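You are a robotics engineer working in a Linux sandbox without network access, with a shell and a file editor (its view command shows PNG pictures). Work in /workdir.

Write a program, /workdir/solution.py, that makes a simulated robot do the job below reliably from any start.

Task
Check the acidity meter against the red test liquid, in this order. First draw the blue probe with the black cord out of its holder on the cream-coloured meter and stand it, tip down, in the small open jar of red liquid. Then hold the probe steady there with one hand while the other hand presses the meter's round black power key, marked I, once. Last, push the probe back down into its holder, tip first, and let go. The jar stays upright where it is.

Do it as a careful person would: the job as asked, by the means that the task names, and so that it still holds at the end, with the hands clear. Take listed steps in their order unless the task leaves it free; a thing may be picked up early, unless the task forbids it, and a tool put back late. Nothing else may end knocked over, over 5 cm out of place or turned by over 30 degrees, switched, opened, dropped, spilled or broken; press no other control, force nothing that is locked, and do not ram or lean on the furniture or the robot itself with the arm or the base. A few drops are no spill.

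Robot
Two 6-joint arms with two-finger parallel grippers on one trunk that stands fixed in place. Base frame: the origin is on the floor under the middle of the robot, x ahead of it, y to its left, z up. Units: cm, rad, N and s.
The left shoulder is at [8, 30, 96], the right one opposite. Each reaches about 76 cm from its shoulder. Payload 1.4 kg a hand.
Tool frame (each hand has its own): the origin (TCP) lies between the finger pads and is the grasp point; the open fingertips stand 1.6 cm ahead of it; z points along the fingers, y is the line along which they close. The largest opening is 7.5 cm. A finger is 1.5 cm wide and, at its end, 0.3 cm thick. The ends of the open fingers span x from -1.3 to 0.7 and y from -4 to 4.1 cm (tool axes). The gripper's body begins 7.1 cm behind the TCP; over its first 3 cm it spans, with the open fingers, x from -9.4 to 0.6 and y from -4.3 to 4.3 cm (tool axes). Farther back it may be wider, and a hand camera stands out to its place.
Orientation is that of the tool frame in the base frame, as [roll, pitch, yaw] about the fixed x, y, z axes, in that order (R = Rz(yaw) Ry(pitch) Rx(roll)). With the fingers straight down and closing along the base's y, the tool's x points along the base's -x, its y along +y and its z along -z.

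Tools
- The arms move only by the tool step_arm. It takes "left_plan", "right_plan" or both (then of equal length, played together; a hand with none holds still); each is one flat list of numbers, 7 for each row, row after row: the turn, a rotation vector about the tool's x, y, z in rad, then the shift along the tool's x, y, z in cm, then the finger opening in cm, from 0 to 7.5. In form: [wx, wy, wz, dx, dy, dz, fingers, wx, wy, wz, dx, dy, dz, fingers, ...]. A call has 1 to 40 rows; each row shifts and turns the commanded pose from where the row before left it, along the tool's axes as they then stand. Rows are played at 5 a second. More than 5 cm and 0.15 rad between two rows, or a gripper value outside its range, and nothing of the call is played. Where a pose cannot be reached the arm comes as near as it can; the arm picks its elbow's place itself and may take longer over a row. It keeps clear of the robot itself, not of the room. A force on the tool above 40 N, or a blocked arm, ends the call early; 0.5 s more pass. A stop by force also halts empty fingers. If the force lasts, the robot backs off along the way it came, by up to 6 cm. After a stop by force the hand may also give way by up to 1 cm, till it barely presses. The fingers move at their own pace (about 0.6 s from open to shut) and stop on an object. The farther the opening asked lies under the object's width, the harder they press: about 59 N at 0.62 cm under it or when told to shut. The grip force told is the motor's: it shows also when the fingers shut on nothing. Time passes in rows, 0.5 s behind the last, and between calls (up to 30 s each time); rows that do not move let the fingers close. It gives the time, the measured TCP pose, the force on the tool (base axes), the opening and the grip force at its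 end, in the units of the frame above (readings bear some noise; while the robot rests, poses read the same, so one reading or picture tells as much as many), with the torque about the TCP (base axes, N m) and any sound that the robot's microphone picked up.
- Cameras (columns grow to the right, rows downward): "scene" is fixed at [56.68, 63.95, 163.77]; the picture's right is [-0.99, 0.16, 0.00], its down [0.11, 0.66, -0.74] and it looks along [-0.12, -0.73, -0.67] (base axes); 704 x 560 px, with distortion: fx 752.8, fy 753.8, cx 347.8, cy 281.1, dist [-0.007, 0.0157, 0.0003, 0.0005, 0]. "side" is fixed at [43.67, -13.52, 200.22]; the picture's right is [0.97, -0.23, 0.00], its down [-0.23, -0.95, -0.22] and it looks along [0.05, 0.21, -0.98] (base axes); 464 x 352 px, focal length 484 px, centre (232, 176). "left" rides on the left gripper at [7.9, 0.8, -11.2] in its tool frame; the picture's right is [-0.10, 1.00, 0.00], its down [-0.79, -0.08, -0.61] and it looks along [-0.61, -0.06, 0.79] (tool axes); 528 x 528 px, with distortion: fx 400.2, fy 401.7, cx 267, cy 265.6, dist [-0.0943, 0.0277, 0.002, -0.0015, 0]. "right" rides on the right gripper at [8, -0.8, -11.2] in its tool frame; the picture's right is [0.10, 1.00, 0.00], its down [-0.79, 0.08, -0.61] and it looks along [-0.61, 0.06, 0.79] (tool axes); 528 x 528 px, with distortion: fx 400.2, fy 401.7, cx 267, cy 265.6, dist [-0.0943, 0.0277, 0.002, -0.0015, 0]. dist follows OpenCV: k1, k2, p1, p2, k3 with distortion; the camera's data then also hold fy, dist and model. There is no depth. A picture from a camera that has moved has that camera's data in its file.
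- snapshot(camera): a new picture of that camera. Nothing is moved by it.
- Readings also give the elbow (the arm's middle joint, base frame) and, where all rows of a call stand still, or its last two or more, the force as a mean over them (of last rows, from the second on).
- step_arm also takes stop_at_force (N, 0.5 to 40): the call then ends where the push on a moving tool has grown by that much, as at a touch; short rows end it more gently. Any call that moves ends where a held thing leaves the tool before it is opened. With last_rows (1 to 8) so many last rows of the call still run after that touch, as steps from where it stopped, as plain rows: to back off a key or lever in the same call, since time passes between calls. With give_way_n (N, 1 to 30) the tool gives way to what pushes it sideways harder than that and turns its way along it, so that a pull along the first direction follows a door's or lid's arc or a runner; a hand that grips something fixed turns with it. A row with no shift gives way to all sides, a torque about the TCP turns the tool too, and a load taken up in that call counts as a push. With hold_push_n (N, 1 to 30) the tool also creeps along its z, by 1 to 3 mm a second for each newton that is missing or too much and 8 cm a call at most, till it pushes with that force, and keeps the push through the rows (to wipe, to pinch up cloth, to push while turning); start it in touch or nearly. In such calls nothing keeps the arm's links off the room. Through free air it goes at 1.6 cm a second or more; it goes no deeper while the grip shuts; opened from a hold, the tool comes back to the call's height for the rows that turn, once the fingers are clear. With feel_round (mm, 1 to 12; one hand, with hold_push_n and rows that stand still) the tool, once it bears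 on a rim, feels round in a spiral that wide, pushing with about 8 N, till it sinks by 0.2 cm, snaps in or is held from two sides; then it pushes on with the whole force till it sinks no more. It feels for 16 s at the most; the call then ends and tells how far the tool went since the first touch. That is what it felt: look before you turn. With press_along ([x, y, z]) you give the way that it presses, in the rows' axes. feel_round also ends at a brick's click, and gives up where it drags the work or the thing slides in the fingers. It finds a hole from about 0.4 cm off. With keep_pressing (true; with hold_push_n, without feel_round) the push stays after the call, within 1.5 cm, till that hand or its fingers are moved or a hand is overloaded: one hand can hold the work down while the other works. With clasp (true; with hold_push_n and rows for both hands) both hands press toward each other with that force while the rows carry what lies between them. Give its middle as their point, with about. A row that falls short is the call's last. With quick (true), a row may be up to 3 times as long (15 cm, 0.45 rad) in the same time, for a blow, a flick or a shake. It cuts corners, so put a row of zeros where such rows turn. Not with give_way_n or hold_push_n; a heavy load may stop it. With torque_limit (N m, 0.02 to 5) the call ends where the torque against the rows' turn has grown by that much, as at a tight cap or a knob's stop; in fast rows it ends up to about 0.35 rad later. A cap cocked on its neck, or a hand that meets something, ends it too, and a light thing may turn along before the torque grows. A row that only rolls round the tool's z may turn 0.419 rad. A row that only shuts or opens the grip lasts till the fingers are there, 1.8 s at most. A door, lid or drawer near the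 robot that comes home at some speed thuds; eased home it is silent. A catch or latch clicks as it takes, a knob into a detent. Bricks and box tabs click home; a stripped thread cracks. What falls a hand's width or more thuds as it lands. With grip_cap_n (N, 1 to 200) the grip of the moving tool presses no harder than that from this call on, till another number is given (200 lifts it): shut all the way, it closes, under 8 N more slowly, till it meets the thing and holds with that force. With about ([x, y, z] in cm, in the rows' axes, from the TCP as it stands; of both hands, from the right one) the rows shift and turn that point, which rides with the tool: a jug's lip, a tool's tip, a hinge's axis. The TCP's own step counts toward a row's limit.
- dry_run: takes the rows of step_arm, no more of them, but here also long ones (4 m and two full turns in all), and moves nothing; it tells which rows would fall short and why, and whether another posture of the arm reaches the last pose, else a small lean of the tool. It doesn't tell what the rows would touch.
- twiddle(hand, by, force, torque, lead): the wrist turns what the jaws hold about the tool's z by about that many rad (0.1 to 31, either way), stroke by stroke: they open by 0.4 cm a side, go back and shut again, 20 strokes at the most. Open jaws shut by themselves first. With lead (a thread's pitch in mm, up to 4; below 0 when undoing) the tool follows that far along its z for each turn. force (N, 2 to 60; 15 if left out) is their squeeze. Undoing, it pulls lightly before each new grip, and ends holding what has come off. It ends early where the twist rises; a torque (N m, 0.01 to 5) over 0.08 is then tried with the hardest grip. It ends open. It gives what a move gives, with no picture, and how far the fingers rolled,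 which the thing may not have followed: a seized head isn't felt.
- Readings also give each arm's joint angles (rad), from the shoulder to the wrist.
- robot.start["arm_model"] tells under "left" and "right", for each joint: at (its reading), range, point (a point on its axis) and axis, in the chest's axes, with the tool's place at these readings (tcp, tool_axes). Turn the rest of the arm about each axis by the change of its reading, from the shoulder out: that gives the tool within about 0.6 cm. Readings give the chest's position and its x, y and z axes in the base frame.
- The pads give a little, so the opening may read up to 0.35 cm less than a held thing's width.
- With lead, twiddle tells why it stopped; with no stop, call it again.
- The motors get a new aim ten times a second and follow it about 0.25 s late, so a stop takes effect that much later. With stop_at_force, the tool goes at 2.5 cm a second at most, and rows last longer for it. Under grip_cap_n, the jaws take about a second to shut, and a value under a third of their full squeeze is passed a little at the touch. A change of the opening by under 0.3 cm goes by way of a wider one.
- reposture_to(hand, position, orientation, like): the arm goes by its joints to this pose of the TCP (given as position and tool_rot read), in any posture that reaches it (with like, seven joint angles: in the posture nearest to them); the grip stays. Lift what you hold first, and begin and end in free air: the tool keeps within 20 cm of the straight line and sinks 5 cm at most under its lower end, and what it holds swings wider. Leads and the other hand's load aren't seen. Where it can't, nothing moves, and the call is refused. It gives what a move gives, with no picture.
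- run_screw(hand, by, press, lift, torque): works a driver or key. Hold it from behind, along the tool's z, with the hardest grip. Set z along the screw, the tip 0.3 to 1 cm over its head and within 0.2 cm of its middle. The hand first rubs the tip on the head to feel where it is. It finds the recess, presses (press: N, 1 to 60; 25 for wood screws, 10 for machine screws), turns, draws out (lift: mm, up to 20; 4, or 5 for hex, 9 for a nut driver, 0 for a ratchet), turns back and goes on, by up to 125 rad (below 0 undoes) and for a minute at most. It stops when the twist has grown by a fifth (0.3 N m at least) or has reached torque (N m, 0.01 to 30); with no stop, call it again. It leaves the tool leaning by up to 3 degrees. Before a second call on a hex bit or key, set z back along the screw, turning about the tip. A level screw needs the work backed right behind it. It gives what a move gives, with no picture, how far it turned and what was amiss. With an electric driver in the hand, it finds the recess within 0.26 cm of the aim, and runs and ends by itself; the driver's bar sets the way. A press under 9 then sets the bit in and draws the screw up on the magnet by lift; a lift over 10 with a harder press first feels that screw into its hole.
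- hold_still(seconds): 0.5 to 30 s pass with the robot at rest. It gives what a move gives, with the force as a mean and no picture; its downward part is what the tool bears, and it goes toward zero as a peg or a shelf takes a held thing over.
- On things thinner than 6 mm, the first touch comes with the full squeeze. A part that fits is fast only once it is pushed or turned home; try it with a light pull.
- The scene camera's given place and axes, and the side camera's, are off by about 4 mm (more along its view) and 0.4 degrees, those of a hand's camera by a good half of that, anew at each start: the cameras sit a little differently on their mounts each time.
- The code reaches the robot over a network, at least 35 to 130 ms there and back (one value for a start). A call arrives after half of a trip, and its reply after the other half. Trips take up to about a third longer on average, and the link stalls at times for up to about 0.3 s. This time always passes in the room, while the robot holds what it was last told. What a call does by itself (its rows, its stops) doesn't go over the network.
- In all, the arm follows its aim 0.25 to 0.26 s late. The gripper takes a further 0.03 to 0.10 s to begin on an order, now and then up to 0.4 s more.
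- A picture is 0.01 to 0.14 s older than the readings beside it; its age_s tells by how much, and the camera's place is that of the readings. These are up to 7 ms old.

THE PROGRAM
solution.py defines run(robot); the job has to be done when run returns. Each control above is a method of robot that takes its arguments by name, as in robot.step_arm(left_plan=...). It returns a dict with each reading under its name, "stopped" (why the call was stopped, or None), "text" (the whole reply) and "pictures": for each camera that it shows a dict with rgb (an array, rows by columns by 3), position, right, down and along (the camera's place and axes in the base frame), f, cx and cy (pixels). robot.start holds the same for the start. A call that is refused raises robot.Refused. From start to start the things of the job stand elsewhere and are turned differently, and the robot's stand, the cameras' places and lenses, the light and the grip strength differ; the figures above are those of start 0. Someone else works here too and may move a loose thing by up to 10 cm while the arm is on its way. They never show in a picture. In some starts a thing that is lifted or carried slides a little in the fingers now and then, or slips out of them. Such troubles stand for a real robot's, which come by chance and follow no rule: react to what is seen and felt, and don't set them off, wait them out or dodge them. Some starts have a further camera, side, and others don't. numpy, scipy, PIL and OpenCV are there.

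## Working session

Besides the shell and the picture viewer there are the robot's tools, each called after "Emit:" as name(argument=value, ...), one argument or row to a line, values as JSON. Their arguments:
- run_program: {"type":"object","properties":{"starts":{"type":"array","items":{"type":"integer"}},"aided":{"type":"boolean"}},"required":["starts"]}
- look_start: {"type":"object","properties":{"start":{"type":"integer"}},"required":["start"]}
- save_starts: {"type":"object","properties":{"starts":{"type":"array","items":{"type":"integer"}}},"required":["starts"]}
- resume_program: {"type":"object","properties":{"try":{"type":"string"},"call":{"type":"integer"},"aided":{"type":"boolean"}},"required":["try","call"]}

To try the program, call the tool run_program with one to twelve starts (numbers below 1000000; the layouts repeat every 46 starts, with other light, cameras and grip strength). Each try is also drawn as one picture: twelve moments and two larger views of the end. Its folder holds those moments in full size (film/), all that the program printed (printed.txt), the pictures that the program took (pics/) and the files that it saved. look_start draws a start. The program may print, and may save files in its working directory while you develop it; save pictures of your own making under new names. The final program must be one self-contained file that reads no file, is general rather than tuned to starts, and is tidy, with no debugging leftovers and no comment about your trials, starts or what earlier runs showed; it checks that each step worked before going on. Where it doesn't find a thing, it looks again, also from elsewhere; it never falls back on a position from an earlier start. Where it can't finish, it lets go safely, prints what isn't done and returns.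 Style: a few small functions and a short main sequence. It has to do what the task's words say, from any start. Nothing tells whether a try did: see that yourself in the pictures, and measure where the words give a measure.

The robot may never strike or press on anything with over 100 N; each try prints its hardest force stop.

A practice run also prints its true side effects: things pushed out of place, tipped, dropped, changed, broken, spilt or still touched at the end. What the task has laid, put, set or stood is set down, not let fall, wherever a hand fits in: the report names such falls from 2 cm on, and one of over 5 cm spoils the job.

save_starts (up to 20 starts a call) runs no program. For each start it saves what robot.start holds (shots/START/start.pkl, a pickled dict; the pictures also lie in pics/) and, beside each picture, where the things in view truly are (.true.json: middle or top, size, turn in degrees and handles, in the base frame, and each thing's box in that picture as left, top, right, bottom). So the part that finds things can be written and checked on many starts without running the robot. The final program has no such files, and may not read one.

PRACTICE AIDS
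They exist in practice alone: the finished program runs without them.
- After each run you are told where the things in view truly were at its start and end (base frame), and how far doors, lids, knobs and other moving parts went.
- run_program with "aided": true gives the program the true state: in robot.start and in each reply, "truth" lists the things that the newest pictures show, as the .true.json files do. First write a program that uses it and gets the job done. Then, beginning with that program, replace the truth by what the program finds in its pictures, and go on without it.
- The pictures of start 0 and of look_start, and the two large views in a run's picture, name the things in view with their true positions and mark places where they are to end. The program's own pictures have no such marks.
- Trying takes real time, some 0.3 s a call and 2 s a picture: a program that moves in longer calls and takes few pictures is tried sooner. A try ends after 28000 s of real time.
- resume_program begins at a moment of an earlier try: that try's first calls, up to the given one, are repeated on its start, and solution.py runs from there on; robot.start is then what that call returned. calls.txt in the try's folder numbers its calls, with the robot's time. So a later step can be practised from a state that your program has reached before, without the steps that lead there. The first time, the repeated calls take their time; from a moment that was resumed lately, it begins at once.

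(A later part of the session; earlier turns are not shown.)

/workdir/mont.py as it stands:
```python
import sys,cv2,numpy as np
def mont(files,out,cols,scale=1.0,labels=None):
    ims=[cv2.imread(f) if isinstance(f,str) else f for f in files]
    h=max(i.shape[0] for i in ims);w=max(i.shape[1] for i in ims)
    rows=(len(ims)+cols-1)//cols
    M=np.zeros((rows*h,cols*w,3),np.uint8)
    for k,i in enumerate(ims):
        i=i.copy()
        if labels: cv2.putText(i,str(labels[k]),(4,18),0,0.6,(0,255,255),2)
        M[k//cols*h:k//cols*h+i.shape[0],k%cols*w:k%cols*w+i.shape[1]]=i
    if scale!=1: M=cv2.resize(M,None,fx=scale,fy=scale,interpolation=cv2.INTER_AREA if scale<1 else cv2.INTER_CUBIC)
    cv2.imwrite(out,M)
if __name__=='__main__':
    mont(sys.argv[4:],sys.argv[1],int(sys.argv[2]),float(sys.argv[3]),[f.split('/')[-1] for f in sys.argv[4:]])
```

View /workdir/m.png

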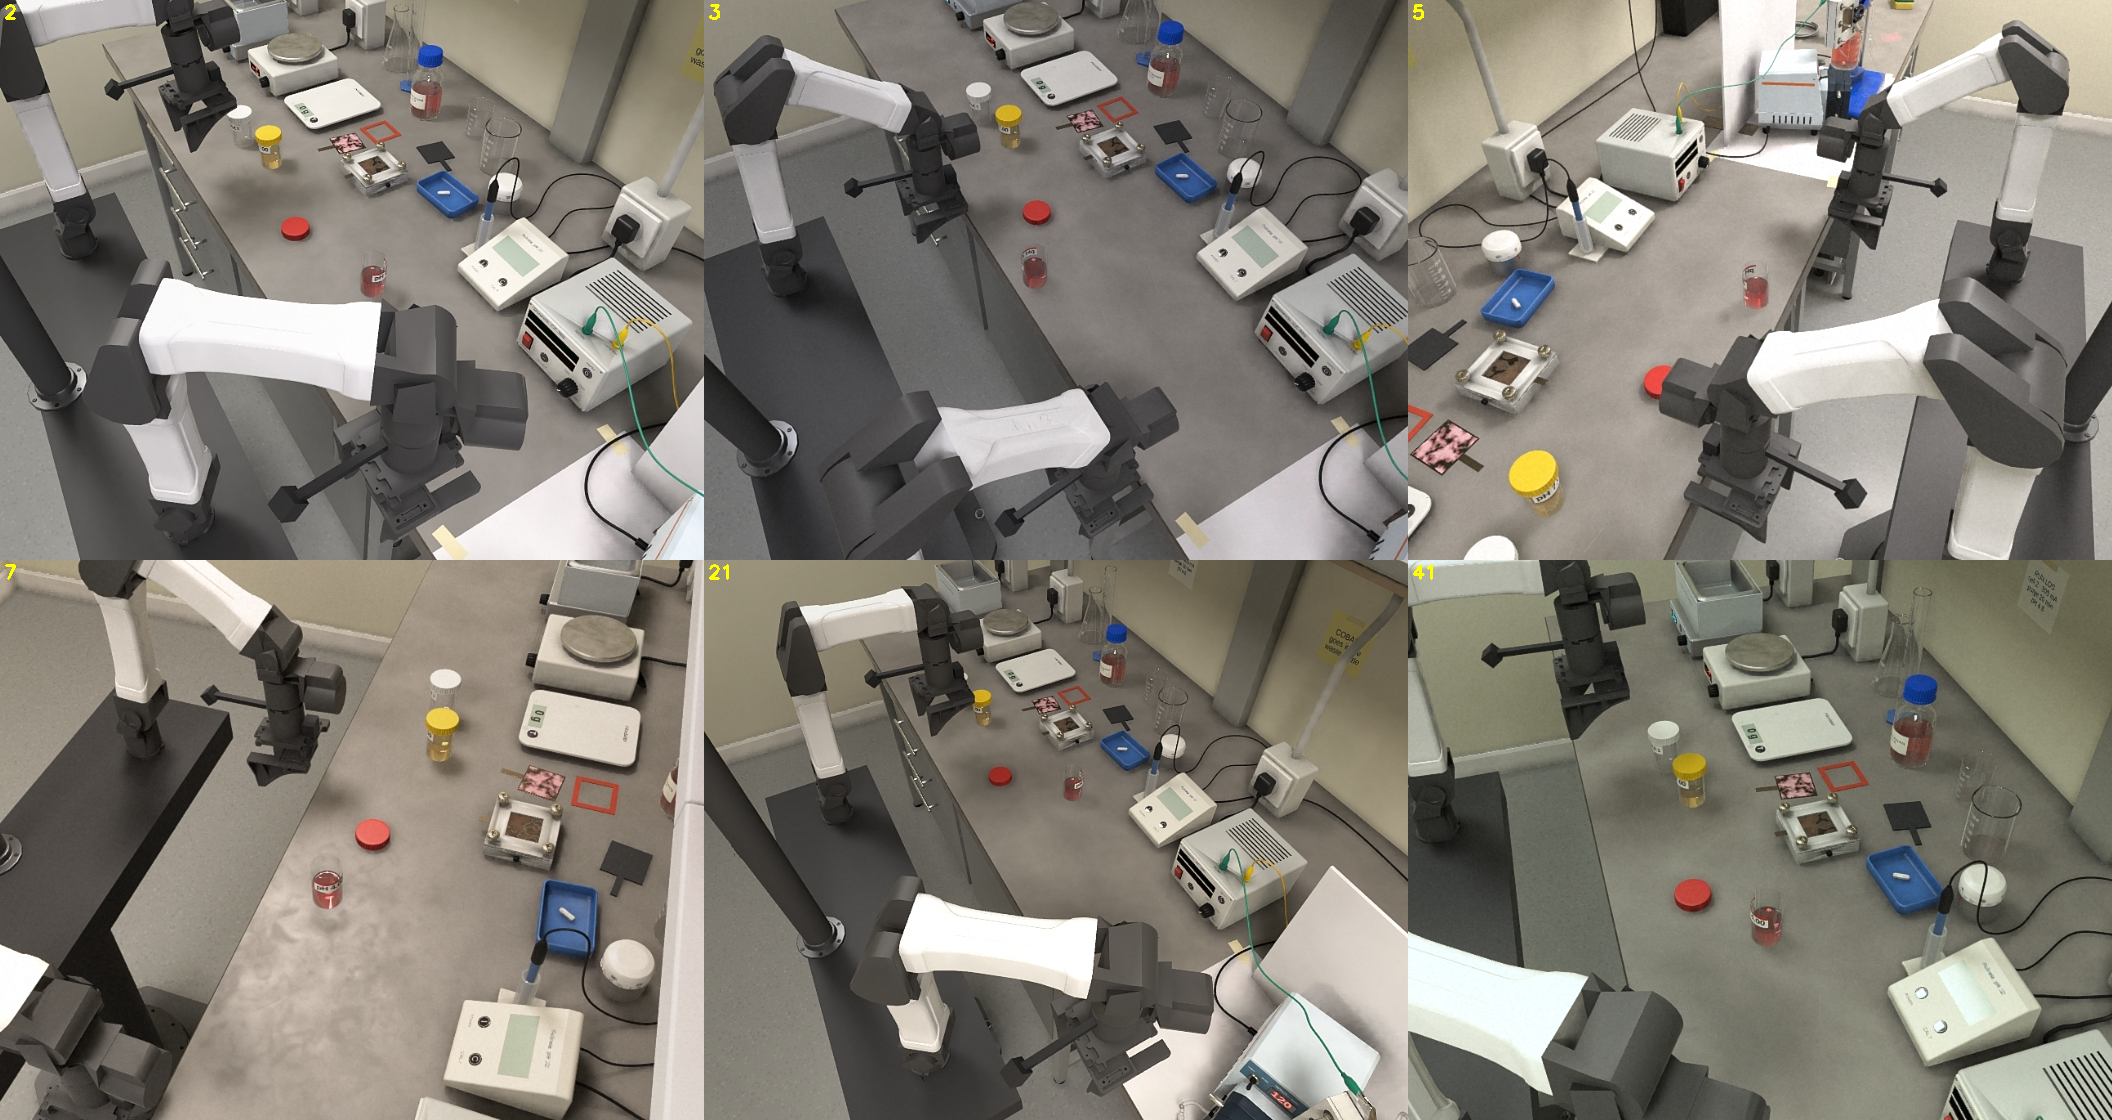

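View /workdir/m2.png

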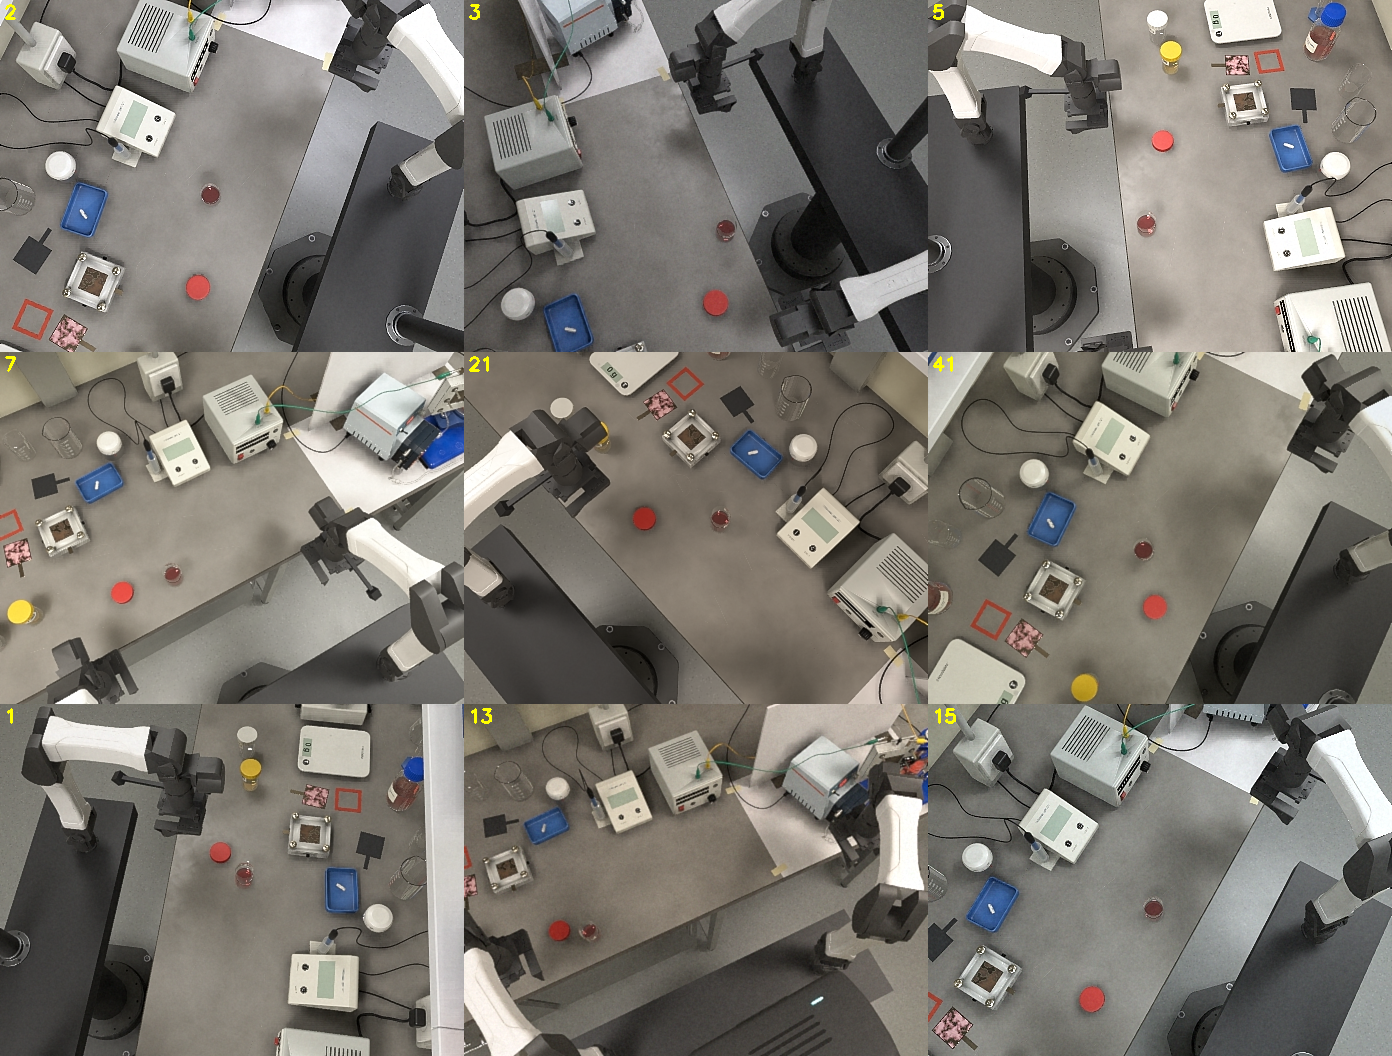

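```bash
cd /workdir; cat > util.py <<'E'
import json,pickle,glob,numpy as np,cv2
def load(s):
    d=pickle.load(open(f'shots/{s}/start.pkl','rb'))
    T={}
    for f in glob.glob(f'shots/{s}/pics/*.true.json'):
        for t in json.load(open(f))['things']: T[t['name']]=t
    return d,T
def proj(c,P):
    P=np.atleast_2d(np.array(P,float))-np.array(c['position'])
    z=P@np.array(c['along']);x=P@np.array(c['right'])/z;y=P@np.array(c['down'])/z
    k1,k2,p1,p2,k3=c.get('dist',[0]*5)
    r=x*x+y*y;g=1+k1*r+k2*r*r+k3*r**3
    xd=x*g+2*p1*x*y+p2*(r+2*x*x);yd=y*g+p1*(r+2*y*y)+2*p2*x*y
    return np.c_[c['cx']+c['f']*xd,c['cy']+c.get('fy',c['f'])*yd]
def crop(c,P,r,sc):
    u,v=proj(c,P)[0]
    M=np.array([[sc,0,sc*(r-u)],[0,sc,sc*(r-v)]])
    return cv2.warpAffine(np.ascontiguousarray(c['rgb'][...,::-1]),M,(int(2*r*sc),int(2*r*sc)),flags=cv2.INTER_CUBIC)
E
python3 -c "
from mont import *;from util import *
S=[0,4,8,20,26,28,16,24]
ims=[]
for s in S:
    d,T=load(s); ims.append(crop(d['pictures']['scene'],np.array(T['meter probe']['centre'])+[0,-4,0],85,3))
mont(ims,'m.png',4,1,S)
ims=[]
for s in S:
    d,T=load(s); ims.append(crop(d['pictures']['scene'],np.array(T['red buffer jar']['centre']),45,4))
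mont(ims,'m2.png',4,1,S)
"
```

```text
(no output)
```

View /workdir/m.png

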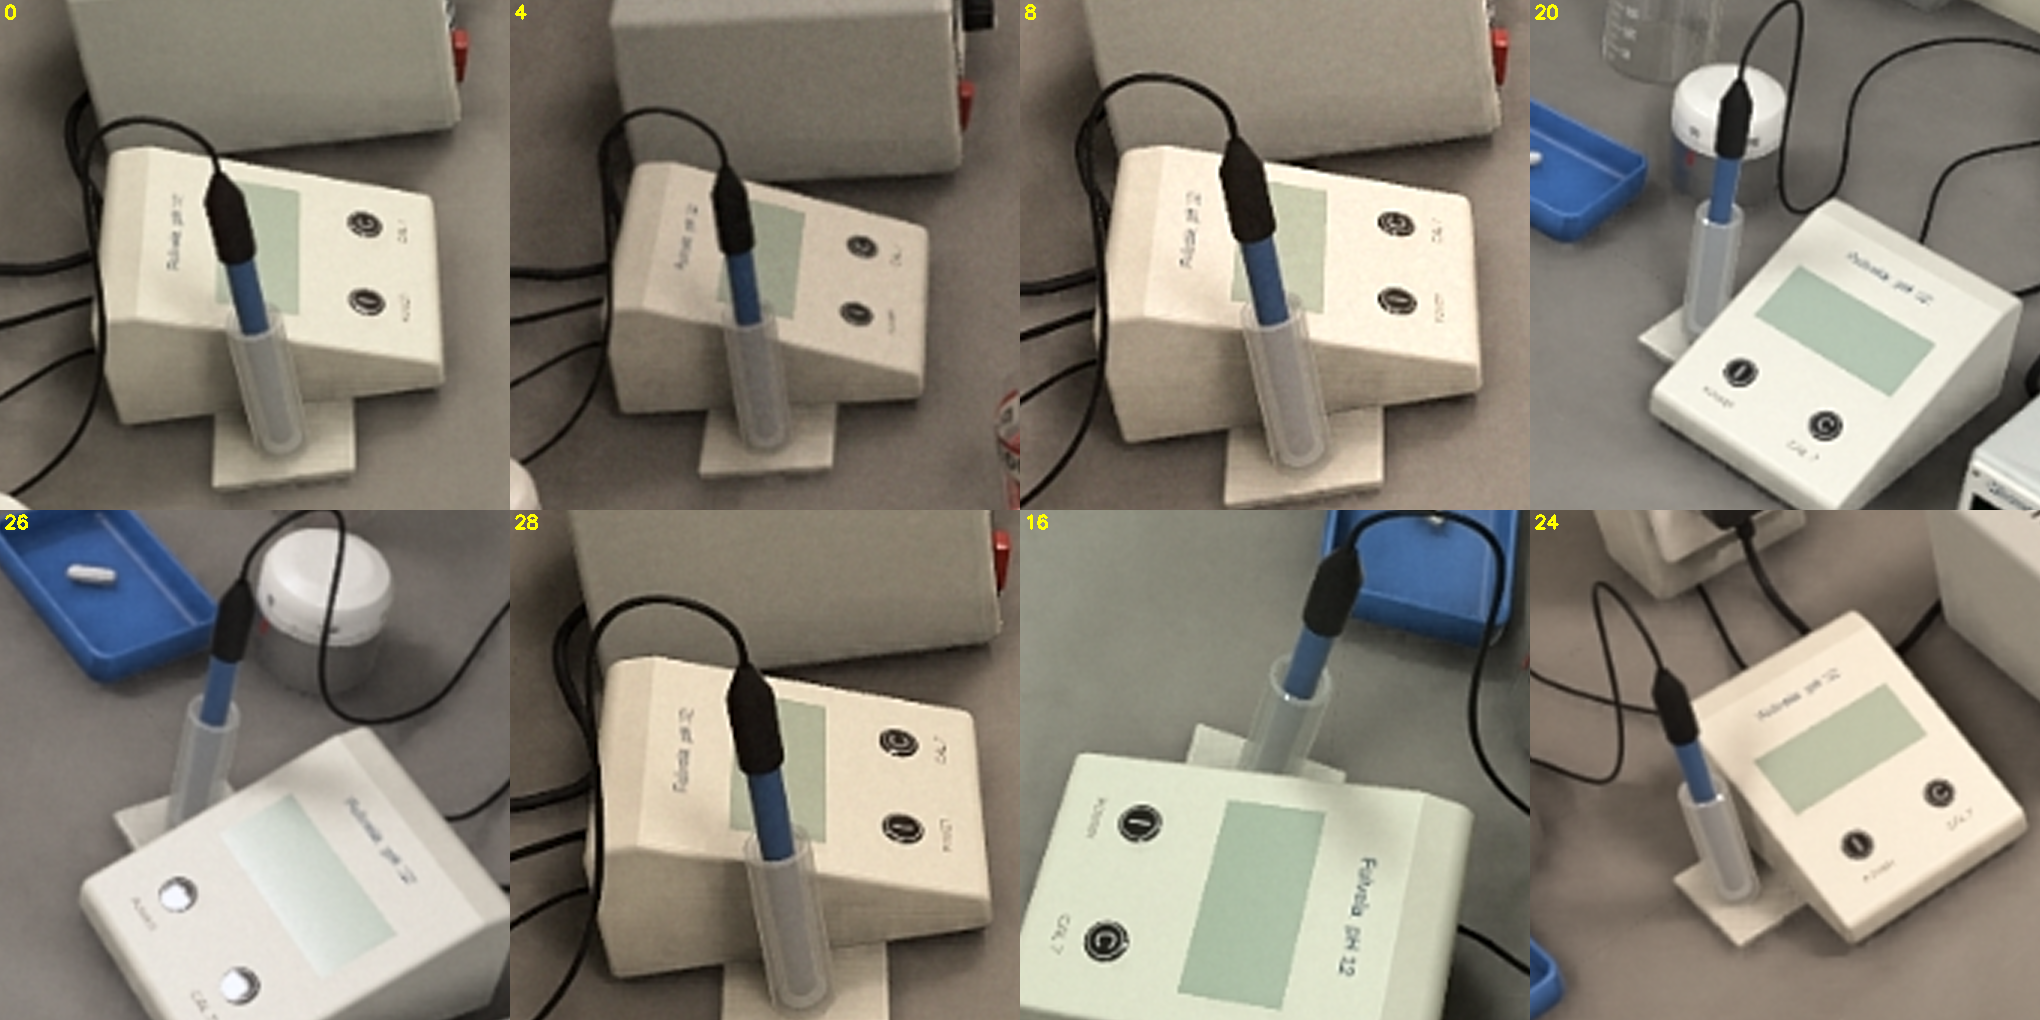

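View /workdir/m2.png

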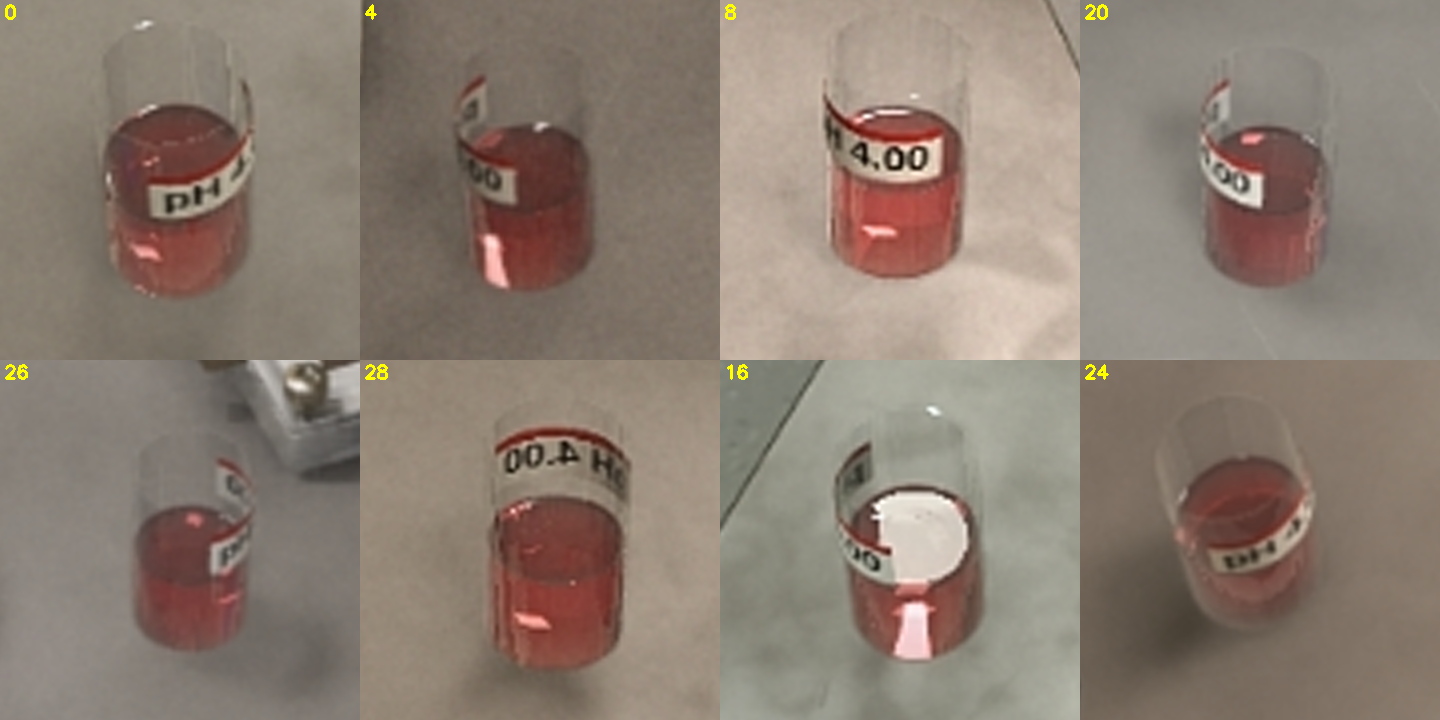

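```bash
cd /workdir; cat > kin.py <<'E'
import numpy as np
from scipy.spatial.transform import Rotation as Rot
def fk(m,q):
    R=np.eye(3);t=np.zeros(3);pts=[]
    for a,p,d in zip(np.array(m['axis']),np.array(m['point']),np.array(q)-m['at']):
        pts.append(R@p+t)
        if not a.any(): continue
        r=Rot.from_rotvec(a/np.linalg.norm(a)*d).as_matrix()
        t=t+R@(p-r@p);R=R@r
    return R@m['tcp']+t+[0,0,96],R@np.array(m['tool_axes']).T,np.array(pts)+[0,0,96]
E
python3 -c "
from util import *;from kin import *
np.set_printoptions(precision=3,suppress=True)
for s in (0,3):
  d,T=load(s)
  for h in ('left','right'):
    m=d['arm_model'][h]
    for q in ([0,0,0,0,0,np.pi/2,0],[0,np.pi/2,0,0,0,np.pi/2,0],[0.1,np.pi/2,0,0,0,np.pi/2+.1,0.1]):
        p,R,pts=fk(m,q);print(h,q,p,R.T.ravel());print(pts.ravel())
"
cat > meas.py <<'E'
from util import *;from mont import *
# rectified views of the meter's face, averaged over starts
n=np.array([-0.37,0,0.93]);n/=np.linalg.norm(n);u=np.array([n[2],0,-n[0]]);v=np.array([0,-1,0.])
ims=[]
for s in [0,7,8,16,20,28,31,43]:
    d,T=load(s);c=d['pictures']['scene'];K=np.array(T['meter power key']['centre'])
    a,b=np.meshgrid(np.arange(-6,12,.04),np.arange(12,-5,-.04))
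    P=K+a[...,None]*v+b[...,None]*u
    m=proj(c,P.reshape(-1,3)).reshape(*a.shape,2).astype('f4')
    ims.append(cv2.remap(np.ascontiguousarray(c['rgb'][...,::-1]),m[...,0],m[...,1],cv2.INTER_CUBIC))
mont(ims,'m.png',4)
E
python3 meas.py
```

```text
left [0, 0, 0, 0, 0, 1.5707963267948966, 0] [  6.401  30.005 170.935] [ 1.  0.  0. -0.  1. -0.  0.  0.  1.]
[  6.     30.     91.91    8.     30.     96.      8.     30.     96.
   7.997  29.998 122.403   2.     29.996 146.907  -1.948  30.005 154.309
   2.002  29.996 157.837]
left [0, 1.5707963267948966, 0, 0, 0, 1.5707963267948966, 0] [82.935 30.009 97.599] [ 0.  0. -1. -0.  1.  0.  1.  0. -0.]
[  6.     30.     91.91    8.     30.     96.      8.     30.     96.
  34.404  29.999  96.003  58.907  30.    102.     66.309  30.009 105.948
  69.837  30.    101.998]
left [0.1, 1.5707963267948966, 0, 0, 0, 1.6707963267948966, 0.1] [82.634 23.549 97.62 ] [ 0.    -0.1   -0.995 -0.     0.995 -0.1    1.     0.    -0.   ]
[  6.     30.     91.91    7.99   29.8    96.      7.99   29.8    96.
  34.262  27.164  96.003  58.643  24.718 102.     66.009  23.988 105.948
  69.537  23.979 101.998]
right [0, 0, 0, 0, 0, 1.5707963267948966, 0] [  6.409 -30.    170.928] [ 1.  0. -0. -0.  1. -0.  0. -0.  1.]
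[  6.    -30.     91.91    7.996 -30.     96.      7.996 -30.     96.
   8.    -29.995 122.397   2.003 -29.999 146.905  -1.941 -30.    154.3
   2.01  -30.007 157.835]
right [0, 1.5707963267948966, 0, 0, 0, 1.5707963267948966, 0] [ 82.924 -29.993  97.587] [-0. -0. -1. -0.  1. -0.  1.  0. -0.]
[  6.    -30.     91.91    7.996 -30.     96.      7.996 -30.     96.
  34.393 -29.992  95.997  58.901 -29.994 101.993  66.296 -29.994 105.937
  69.831 -30.001 101.986]
right [0.1, 1.5707963267948966, 0, 0, 0, 1.6707963267948966, 0.1] [ 82.623 -23.534  97.609] [-0.     0.1   -0.995 -0.     0.995  0.1    1.     0.    -0.   ]
[  6.    -30.     91.91    7.986 -29.801  96.      7.986 -29.801  96.
  34.251 -27.158  95.997  58.636 -24.713 101.993  65.994 -23.974 105.937
  69.529 -23.981 101.986]
left [0, 0, 0, 0, 0, 1.5707963267948966, 0] [  6.402  30.002 170.937] [ 1. -0.  0.  0.  1. -0. -0.  0.  1.]
[  6.     30.     91.91    8.     30.     96.      8.     30.     96.
   8.002  30.    122.402   2.001  30.004 146.903  -1.949  30.005 154.306
   2.     30.004 157.834]
left [0, 1.5707963267948966, 0, 0, 0, 1.5707963267948966, 0] [82.937 29.997 97.598] [ 0. -0. -1. -0.  1. -0.  1.  0.  0.]
[  6.     30.     91.91    8.     30.     96.      8.     30.     96.
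  34.402  29.998  95.998  58.903  30.    101.999  66.306  30.001 105.949
  69.834  30.    102.   ]
left [0.1, 1.5707963267948966, 0, 0, 0, 1.6707963267948966, 0.1] [82.636 23.537 97.62 ] [ 0.    -0.1   -0.995 -0.     0.995 -0.1    1.     0.     0.   ]
[  6.     30.     91.91    7.99   29.801  96.      7.99   29.801  96.
  34.26   27.163  95.998  58.639  24.719 101.999  66.005  23.981 105.949
  69.532  23.979 102.   ]
right [0, 0, 0, 0, 0, 1.5707963267948966, 0] [  6.398 -29.999 170.929] [ 1. -0. -0.  0.  1.  0.  0. -0.  1.]
[  6.    -30.     91.91    8.    -29.996  96.      8.    -29.996  96.
   8.003 -29.996 122.401   2.005 -29.998 146.895  -1.95  -29.998 154.303
   1.997 -29.995 157.825]
right [0, 1.5707963267948966, 0, 0, 0, 1.5707963267948966, 0] [ 82.929 -30.006  97.602] [-0. -0. -1.  0.  1. -0.  1. -0. -0.]
[  6.    -30.     91.91    8.    -29.996  96.      8.    -29.996  96.
  34.401 -29.998  95.997  58.895 -30.003 101.995  66.303 -30.004 105.95
  69.825 -30.001 102.003]
right [0.1, 1.5707963267948966, 0, 0, 0, 1.6707963267948966, 0.1] [ 82.628 -23.547  97.624] [-0.     0.1   -0.995  0.     0.995  0.1    1.    -0.    -0.   ]
[  6.    -30.     91.91    7.99  -29.796  96.      7.99  -29.796  96.
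  34.258 -27.163  95.997  58.631 -24.722 101.995  66.002 -23.984 105.95
  69.525 -23.981 102.003]
```

View /workdir/m.png

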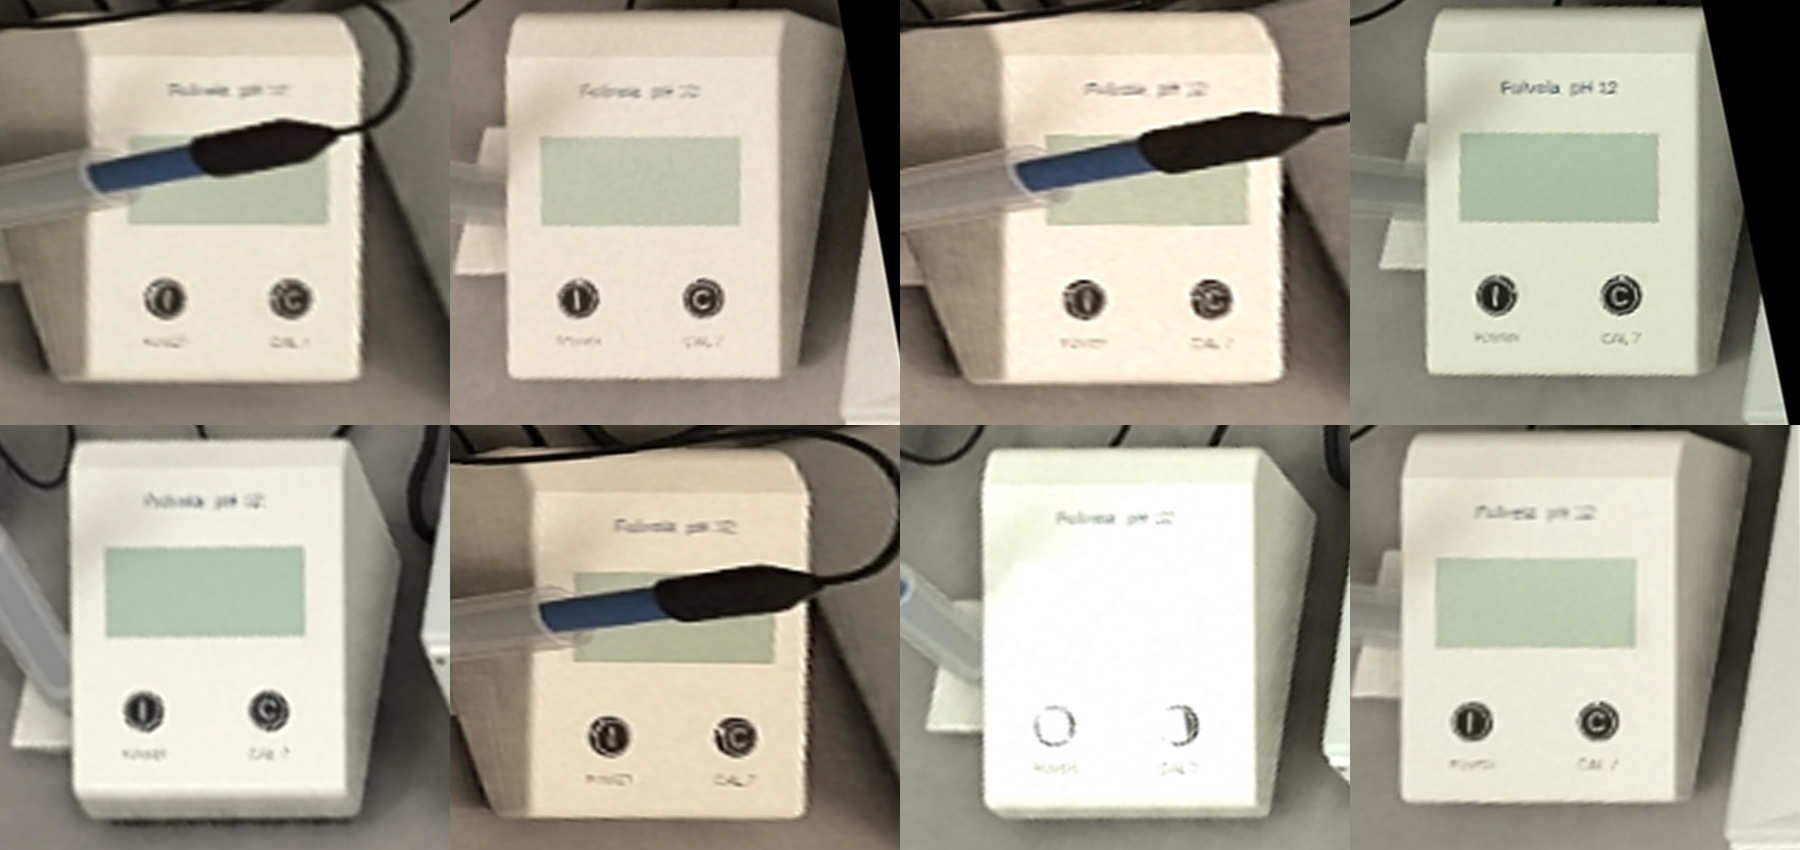

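```bash
cd /workdir; cat > base.py <<'E'
import numpy as np, pickle
from scipy.spatial.transform import Rotation as Rot
np.set_printoptions(precision=2,suppress=True,linewidth=160)
def orient(yaw,pitch,roll=0):
    return Rot.from_euler('ZYZ',[yaw,90+pitch,roll],degrees=True).as_matrix()
class Rig:
    def __init__(s,robot):
        s.r=robot;s.last=robot.start;s.log=[]
        s.cmd={h:s.pose(h) for h in('left','right')};s.op={'left':7.5,'right':7.5}
    def pose(s,h):
        return np.array(s.last[h+'_position']),Rot.from_euler('xyz',s.last[h+'_tool_rot']).as_matrix()
    def rows(s,h,p,R,op,n):
        p0,R0=s.cmd[h];w=Rot.from_matrix(R0.T@R).as_rotvec();out=[];Rk=R0
        for k in range(n):
            out+=[*(w/n),*(Rk.T@(p-p0)/n),op];Rk=Rk@Rot.from_rotvec(w/n).as_matrix()
        return [float(x) for x in out]
    def go(s,h,p,R=None,op=None,step=3,still=1,**kw):
        p=np.array(p,float);p0,R0=s.cmd[h];R=R0 if R is None else R
        op=s.op[h] if op is None else op
        n=int(max(np.linalg.norm(p-p0)/step,Rot.from_matrix(R0.T@R).magnitude()/.12))+1
        s.last=s.r.step_arm(**{h+'_plan':s.rows(h,p,R,op,n)+[0,0,0,0,0,0,op]*still},**kw)
        s.cmd[h]=(p,R);s.op[h]=op
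        m,Rm=s.pose(h)
        print(h,'cmd',p,'err',m-p,'rot',np.degrees(Rot.from_matrix(Rm@R.T).as_rotvec()),'F',s.last[h+'_contact_force'],'op',s.last[h+'_opening'],s.last['stopped'],list(s.last.get('pictures',{})),s.last['time_s'])
        return s.last
    def snap(s,cam,tag=''):
        r=s.r.snapshot(camera=cam)
        s.log.append(dict(tag=tag,cam=cam,pic=r['pictures'][cam],read={k:v for k,v in s.last.items() if k not in('pictures','text')},truth=r.get('truth')))
        return r
    def save(s): pickle.dump(s.log,open('log.pkl','wb'))
E
cat base.py > solution.py; cat >> solution.py <<'E'
def run(robot):
    g=Rig(robot)
    T={t['name']:t for t in robot.start['truth']} if isinstance(robot.start['truth'],list) else robot.start['truth']
    P=np.array(T['meter probe']['centre'])
    g.go('right',[33,-35,115],orient(0,90))
    print(g.last['text'])
    g.go('right',[52,-14,113],orient(20,60));r=g.snap('right');print(r['text'],r.keys())
    g.go('right',[56,-12,113],orient(20,40));g.snap('right')
    g.go('left',[35,30,116],orient(0,90))
    g.go('left',[52,18,114],orient(-50,55));g.snap('left');g.snap('scene')
    g.go('right',[60,-6,106],orient(23,15));g.snap('right');g.snap('left');g.snap('scene');g.snap('side')
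    g.go('left',[52,16,112],orient(-80,40));g.snap('left')
    g.go('left',[58,14,112],orient(-70,45));g.snap('left')
    for d in [.1,.2,.3,.4,.5,.6,.4,.2,0,-.2,-.4]:
        g.go('right',np.array([60,-6,106])+d,still=2)
    g.save()
E
```

```text
(no output)
```

Emit:
run_program(
  starts=[0],
  aided=true,
)

```text
start 0: the program ran to its end; ended at 26 s after 29 calls; force stops 1, the hardest at 40 N; side effects: none; picture: runs/004_start0/film.png
truly, at the start (base frame, cm): meter probe middle [68.5, -2.4, 98.5], turned -90.0 degrees; red buffer jar middle [52.9, 13.9, 93.7], turned -135.0 degrees; meter power key middle [64.5, -7.5, 93.4], slid to -0.0 (shut 0.0, open 0.2); probe holder top [68.5, -2.4, 90.9], turned -90.0 degrees; tube clamp lever middle [37.4, -58.5, 101.0], turned to -0.0 degrees (shut 0.0, open 70.0); yellow screw cap middle [47.0, 40.0, 97.1], turned -90.0 degrees; red screw cap middle [42.0, 19.0, 90.7], turned -90.0 degrees; tube connector middle [34.7, -57.9, 90.7], turned -52.0 degrees; yellow buffer jar middle [47.0, 40.0, 93.7], turned -90.0 degrees; white screw cap middle [45.0, 50.0, 97.1], turned -90.0 degrees; sample jar middle [45.0, 50.0, 93.7], turned -90.0 degrees; peristaltic pump middle [46.4, -62.0, 98.2], turned -73.0 degrees; feed tube middle [32.4, -72.0, 94.7]; green test lead middle [53.6, -46.7, 109.5]; thumb nut middle [59.5, 30.0, 93.3], turned -90.0 degrees; flow cell middle [40.1, -69.7, 114.3], turned -90.0 degrees
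truly, at the end (base frame, cm): meter probe middle [68.5, -2.4, 98.5], turned -90.0 degrees; red buffer jar middle [52.9, 13.9, 93.7], turned -135.0 degrees; meter power key middle [64.5, -7.5, 93.4], slid to -0.0 (shut 0.0, open 0.2); probe holder top [68.5, -2.4, 90.9], turned -90.0 degrees; supply power switch middle [59.8, -23.8, 93.5], turned to -12.0 degrees (shut -12.0, open 12.0); thumb nut middle [59.5, 22.0, 93.3], turned -90.0 degrees; output key middle [60.0, -27.4, 93.6], slid to -0.0 (shut 0.0, open 0.2); red screw cap middle [42.0, 19.0, 90.7], turned -90.0 degrees; calibration key middle [64.5, -12.5, 93.4], slid to -0.0 (shut 0.0, open 0.2); stained titanium electrode middle [61.6, 26.0, 92.2], turned -90.0 degrees; cell window frame middle [63.5, 26.0, 92.4], turned -90.0 degrees; thumb nut middle [67.5, 22.0, 93.3], turned -90.0 degrees; spare cell block middle [63.5, 26.0, 91.9], turned -90.0 degrees; current knob middle [59.1, -33.0, 93.6], turned to 0.0 degrees (shut 0.0, open 270.0); thumb nut middle [59.5, 30.0, 93.3], turned -90.0 degrees; green banana plug middle [62.7, -30.2, 102.5], turned -90.0 degrees
truly, parts that move: meter power key slides from 0 (shut) to 2 (open) mm: -0 at the start, -0 to -0 on the way, -0 at the end; tube clamp lever turns from 0 (shut) to 70 (open) degrees: -0 at the start, -0 to -0 on the way, -0 at the end; supply power switch turns from -12 (shut) to 12 (open) degrees: -12 at the start, -12 to -12 on the way, -12 at the end; current knob turns from 0 (shut) to 270 (open) degrees: 0 at the start, 0 to 0 on the way, 0 at the end; calibration key slides from 0 (shut) to 2 (open) mm: -0 at the start, -0 to -0 on the way, -0 at the end; output key slides from 0 (shut) to 2 (open) mm: -0 at the start, -0 to -0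 on the way, -0 at the end; counter zero key slides from 0 (shut) to 2 (open) mm: -0 at the start, -0 to -0 on the way, -0 at the end
the tool's z of: [2.618, -1.047]
chest position: [0.01, 0.01, 96.0]
chest axes: [[1.0, 0.0, 0.0], [0.0, 1.0, 0.0], [0.0, 0.0, 1.0]]
right cmd [ 52. -14. 113.] err [ -9.4  -11.14 -11.2 ] rot [-0.32 -0.08  0.19] F [-2.3, -1.2, -1.0] op 7.5 None [] 3.5
taken dict_keys(['stopped', 'text', 'taken', 'truth', 'pictures'])
right cmd [ 56. -12. 113.] err [ -9.   -11.06 -11.42] rot [-0.46 -0.19 -0.11] F [4.0, -0.1, 2.1] op 7.5 None [] 5.0
left cmd [ 35.  30. 116.] err [ -4.41   0.27 -12.68] rot [ 0.32 -0.11  0.09] F [-3.7, -0.4, -1.8] op 7.5 None [] 5.8
left cmd [ 52.  18. 114.] err [ -4.47   0.37 -12.41] rot [ 0.49 -0.24  0.64] F [1.4, -0.5, 1.7] op 7.5 None [] 8.3
right cmd [ 60.  -6. 106.] err [ -9.18 -12.07  -9.52] rot [-1.66  1.32 -0.86] F [-0.3, -0.5, -1.5] op 7.5 stopped in row 5 (right hand): the force on the tool passed its limit at 40 N (the readings are from after the stop); the commanded pose is now the measured one [] 10.0
left cmd [ 52.  16. 112.] err [ -4.62   0.4  -12.33] rot [ 0.85 -0.29  0.72] F [-1.2, -0.4, -1.1] op 7.5 None [] 12.1
left cmd [ 58.  14. 112.] err [ -4.7    0.54 -12.1 ] rot [ 0.05 -0.74  0.44] F [-6.1, 0.3, -2.5] op 7.5 None [] 13.5
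right cmd [ 60.1  -5.9 106.1] err [ -9.29 -12.16  -9.63] rot [-1.63  1.34 -0.92] F [-1.4, -1.2, -0.4] op 7.5 None [] 14.7
right cmd [ 60.2  -5.8 106.2] err [ -9.37 -12.2   -9.75] rot [-1.74  1.79 -0.71] F [-2.4, -1.2, -1.4] op 7.5 None [] 15.9
right cmd [ 60.3  -5.7 106.3] err [ -9.46 -12.14  -9.79] rot [-1.75  1.73 -0.64] F [-3.0, -1.4, -1.4] op 7.5 None [] 17.0
right cmd [ 60.4  -5.6 106.4] err [ -9.41 -12.17  -9.68] rot [-1.75  1.66 -0.58] F [-3.7, -2.3, 0.0] op 7.5 None [] 18.2
right cmd [ 60.5  -5.5 106.5] err [ -9.38 -12.09  -9.64] rot [-1.76  1.53 -0.57] F [-2.9, -1.7, -1.0] op 7.5 None [] 19.4
right cmd [ 60.6  -5.4 106.6] err [ -9.41 -12.09  -9.67] rot [-1.81  1.5  -0.57] F [-3.3, -2.1, -0.2] op 7.5 None [] 20.5
right cmd [ 60.4  -5.6 106.4] err [ -9.18 -12.    -9.48] rot [-1.78  1.52 -0.52] F [-2.0, -1.4, 1.6] op 7.5 None [] 21.7
right cmd [ 60.2  -5.8 106.2] err [ -9.12 -11.91  -9.47] rot [-1.79  1.58 -0.69] F [0.6, 1.5, 2.4] op 7.5 None [] 22.8
right cmd [ 60.  -6. 106.] err [ -9.18 -11.82  -9.68] rot [-1.77  1.9  -0.71] F [1.0, 1.2, 2.1] op 7.5 None [] 24.0
right cmd [ 59.8  -6.2 105.8] err [ -9.   -11.63  -9.4 ] rot [-1.46  1.67 -0.5 ] F [3.1, 1.8, 3.1] op 7.5 None [] 25.2
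right cmd [ 59.6  -6.4 105.6] err [ -8.93 -11.47  -8.97] rot [-1.06  0.85 -0.45] F [2.8, 2.1, 1.8] op 7.5 None [] 26.3
```

```bash
cd /workdir; head -c 2500 runs/004_start0/printed.txt; ls runs/004_start0 runs/004_start0/*/; head -5 runs/004_start0/calls.txt | cut -c1-300
```

```text
right cmd [ 33. -35. 115.] err [ -9.09 -11.   -11.58] rot [-0.09 -0.29  0.21] F [-2.0, -0.2, -2.2] op 7.5 None [] 0.8
time_s: 0.8
left_position: [30.6, 30.27, 103.3]
left_tool_rot: [3.136, 0.004, -3.14]
left_contact_force: [-0.2, -0.1, -0.4]
left_ft_torque: [0.0, -0.01, 0.02]
left_opening: 7.5
left_finger_force: 0.0
left_joint angles: [-0.005, 0.084, 0.0, 1.525, 1.529, 1.576, -0.005]
left_elbow: [10.2, 30.0, 122.31]
right_position: [23.91, -46.0, 103.42]
right_tool_rot: [-3.14, 0.005, -3.138]
right_contact_force: [-2.0, -0.2, -2.2]
right_ft_torque: [0.02, -0.04, 0.02]
right_opening: 7.5
right_finger_force: 0.1
right_joint angles: [-0.623, 0.023, 0.0, 1.585, 1.529, 1.569, -0.627]
right_elbow: [8.12, -31.52, 122.41]
right hand out of reach, approached as far as the arm can: row 1 (row 1: joint 4 at its end (1 is at the shoulder); short by 2.3 cm and 0.0 rad)
right joints allow a turn about the tool's z of: [2.618, -1.047]
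chest position: [0.01, 0.01, 96.0]
chest axes: [[1.0, 0.0, 0.0], [0.0, 1.0, 0.0], [0.0, 0.0, 1.0]]
right cmd [ 52. -14. 113.] err [ -9.4  -11.14 -11.2 ] rot [-0.32 -0.08  0.19] F [-2.3, -1.2, -1.0] op 7.5 None [] 3.5
taken dict_keys(['stopped', 'text', 'taken', 'truth', 'pictures'])
right cmd [ 56. -12. 113.] err [ -9.   -11.06 -11.42] rot [-0.46 -0.19 -0.11] F [4.0, -0.1, 2.1] op 7.5 None [] 5.0
left cmd [ 35.  30. 116.] err [ -4.41   0.27 -12.68] rot [ 0.32 -0.11  0.09] F [-3.7, -0.4, -1.8] op 7.5 None [] 5.8
left cmd [ 52.  18. 114.] err [ -4.47   0.37 -12.41] rot [ 0.49 -0.24  0.64] F [1.4, -0.5, 1.7] op 7.5 None [] 8.3
right cmd [ 60.  -6. 106.] err [ -9.18 -12.07  -9.52] rot [-1.66  1.32 -0.86] F [-0.3, -0.5, -1.5] op 7.5 stopped in row 5 (right hand): the force on the tool passed its limit at 40 N (the readings are from after the stop); the commanded pose is now the measured one [] 10.0
left cmd [ 52.  16. 112.] err [ -4.62   0.4  -12.33] rot [ 0.85 -0.29  0.72] F [-1.2, -0.4, -1.1] op 7.5 None [] 12.1
left cmd [ 58.  14. 112.] err [ -4.7    0.54 -12.1 ] rot [ 0.05 -0.74  0.44] F [-6.1, 0.3, -2.5] op 7.5 None [] 13.5
right cmd [ 60.1  -5.9 106.1] err [ -9.29 -12.16  -9.63] rot [-1.63  1.34 -0.92] F [-1.4, -1.2, -0.4] op 7.5 None [] 14.7
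right cmd [ 60.2  -5.8 106.2] err [ -9.37 -12.2   -9.75] rot [-1.74  1.79 -0.71] F [-2.4, -1.2, -1.4] op 7.5 None [] 15.9
right cmd [ 60.3  -5.7 106.3] err [ -9.46 -12.14  -9.79] rot [-1.75  1.73 -0.64] F [-3.0, -1.4, -1.4] op 7.5 None [] 17.0
right cmd [ 60.4  -5.6 106.4] err [ -9.41 -12.17  -9.68] rruns/004_start0:
calls.txt
film
film.png
log.pkl
pics
printed.txt
solution.py

runs/004_start0/film/:
00_0s.png
01_6s.png
02_6s.png
03_8s.png
04_8s.png
05_10s.png
06_10s.png
07_16s.png
08_16s.png
09_22s.png
10_22s.png
11_26s.png

runs/004_start0/pics/:
000_left.json
000_left.png
000_right.json
000_right.png
000_scene.json
000_scene.png
000_side.json
000_side.png
003_right.json
003_right.png
005_right.json
005_right.png
009_left.json
009_left.png
010_scene.json
010_scene.png
012_right.json
012_right.png
013_left.json
013_left.png
014_scene.json
014_scene.png
015_side.json
015_side.png
017_left.json
017_left.png
019_left.json
019_left.png
1 0.8 s step_arm
2 3.5 s step_arm
3 3.6 s snapshot
4 5.0 s step_arm
5 5.0 s snapshot
```

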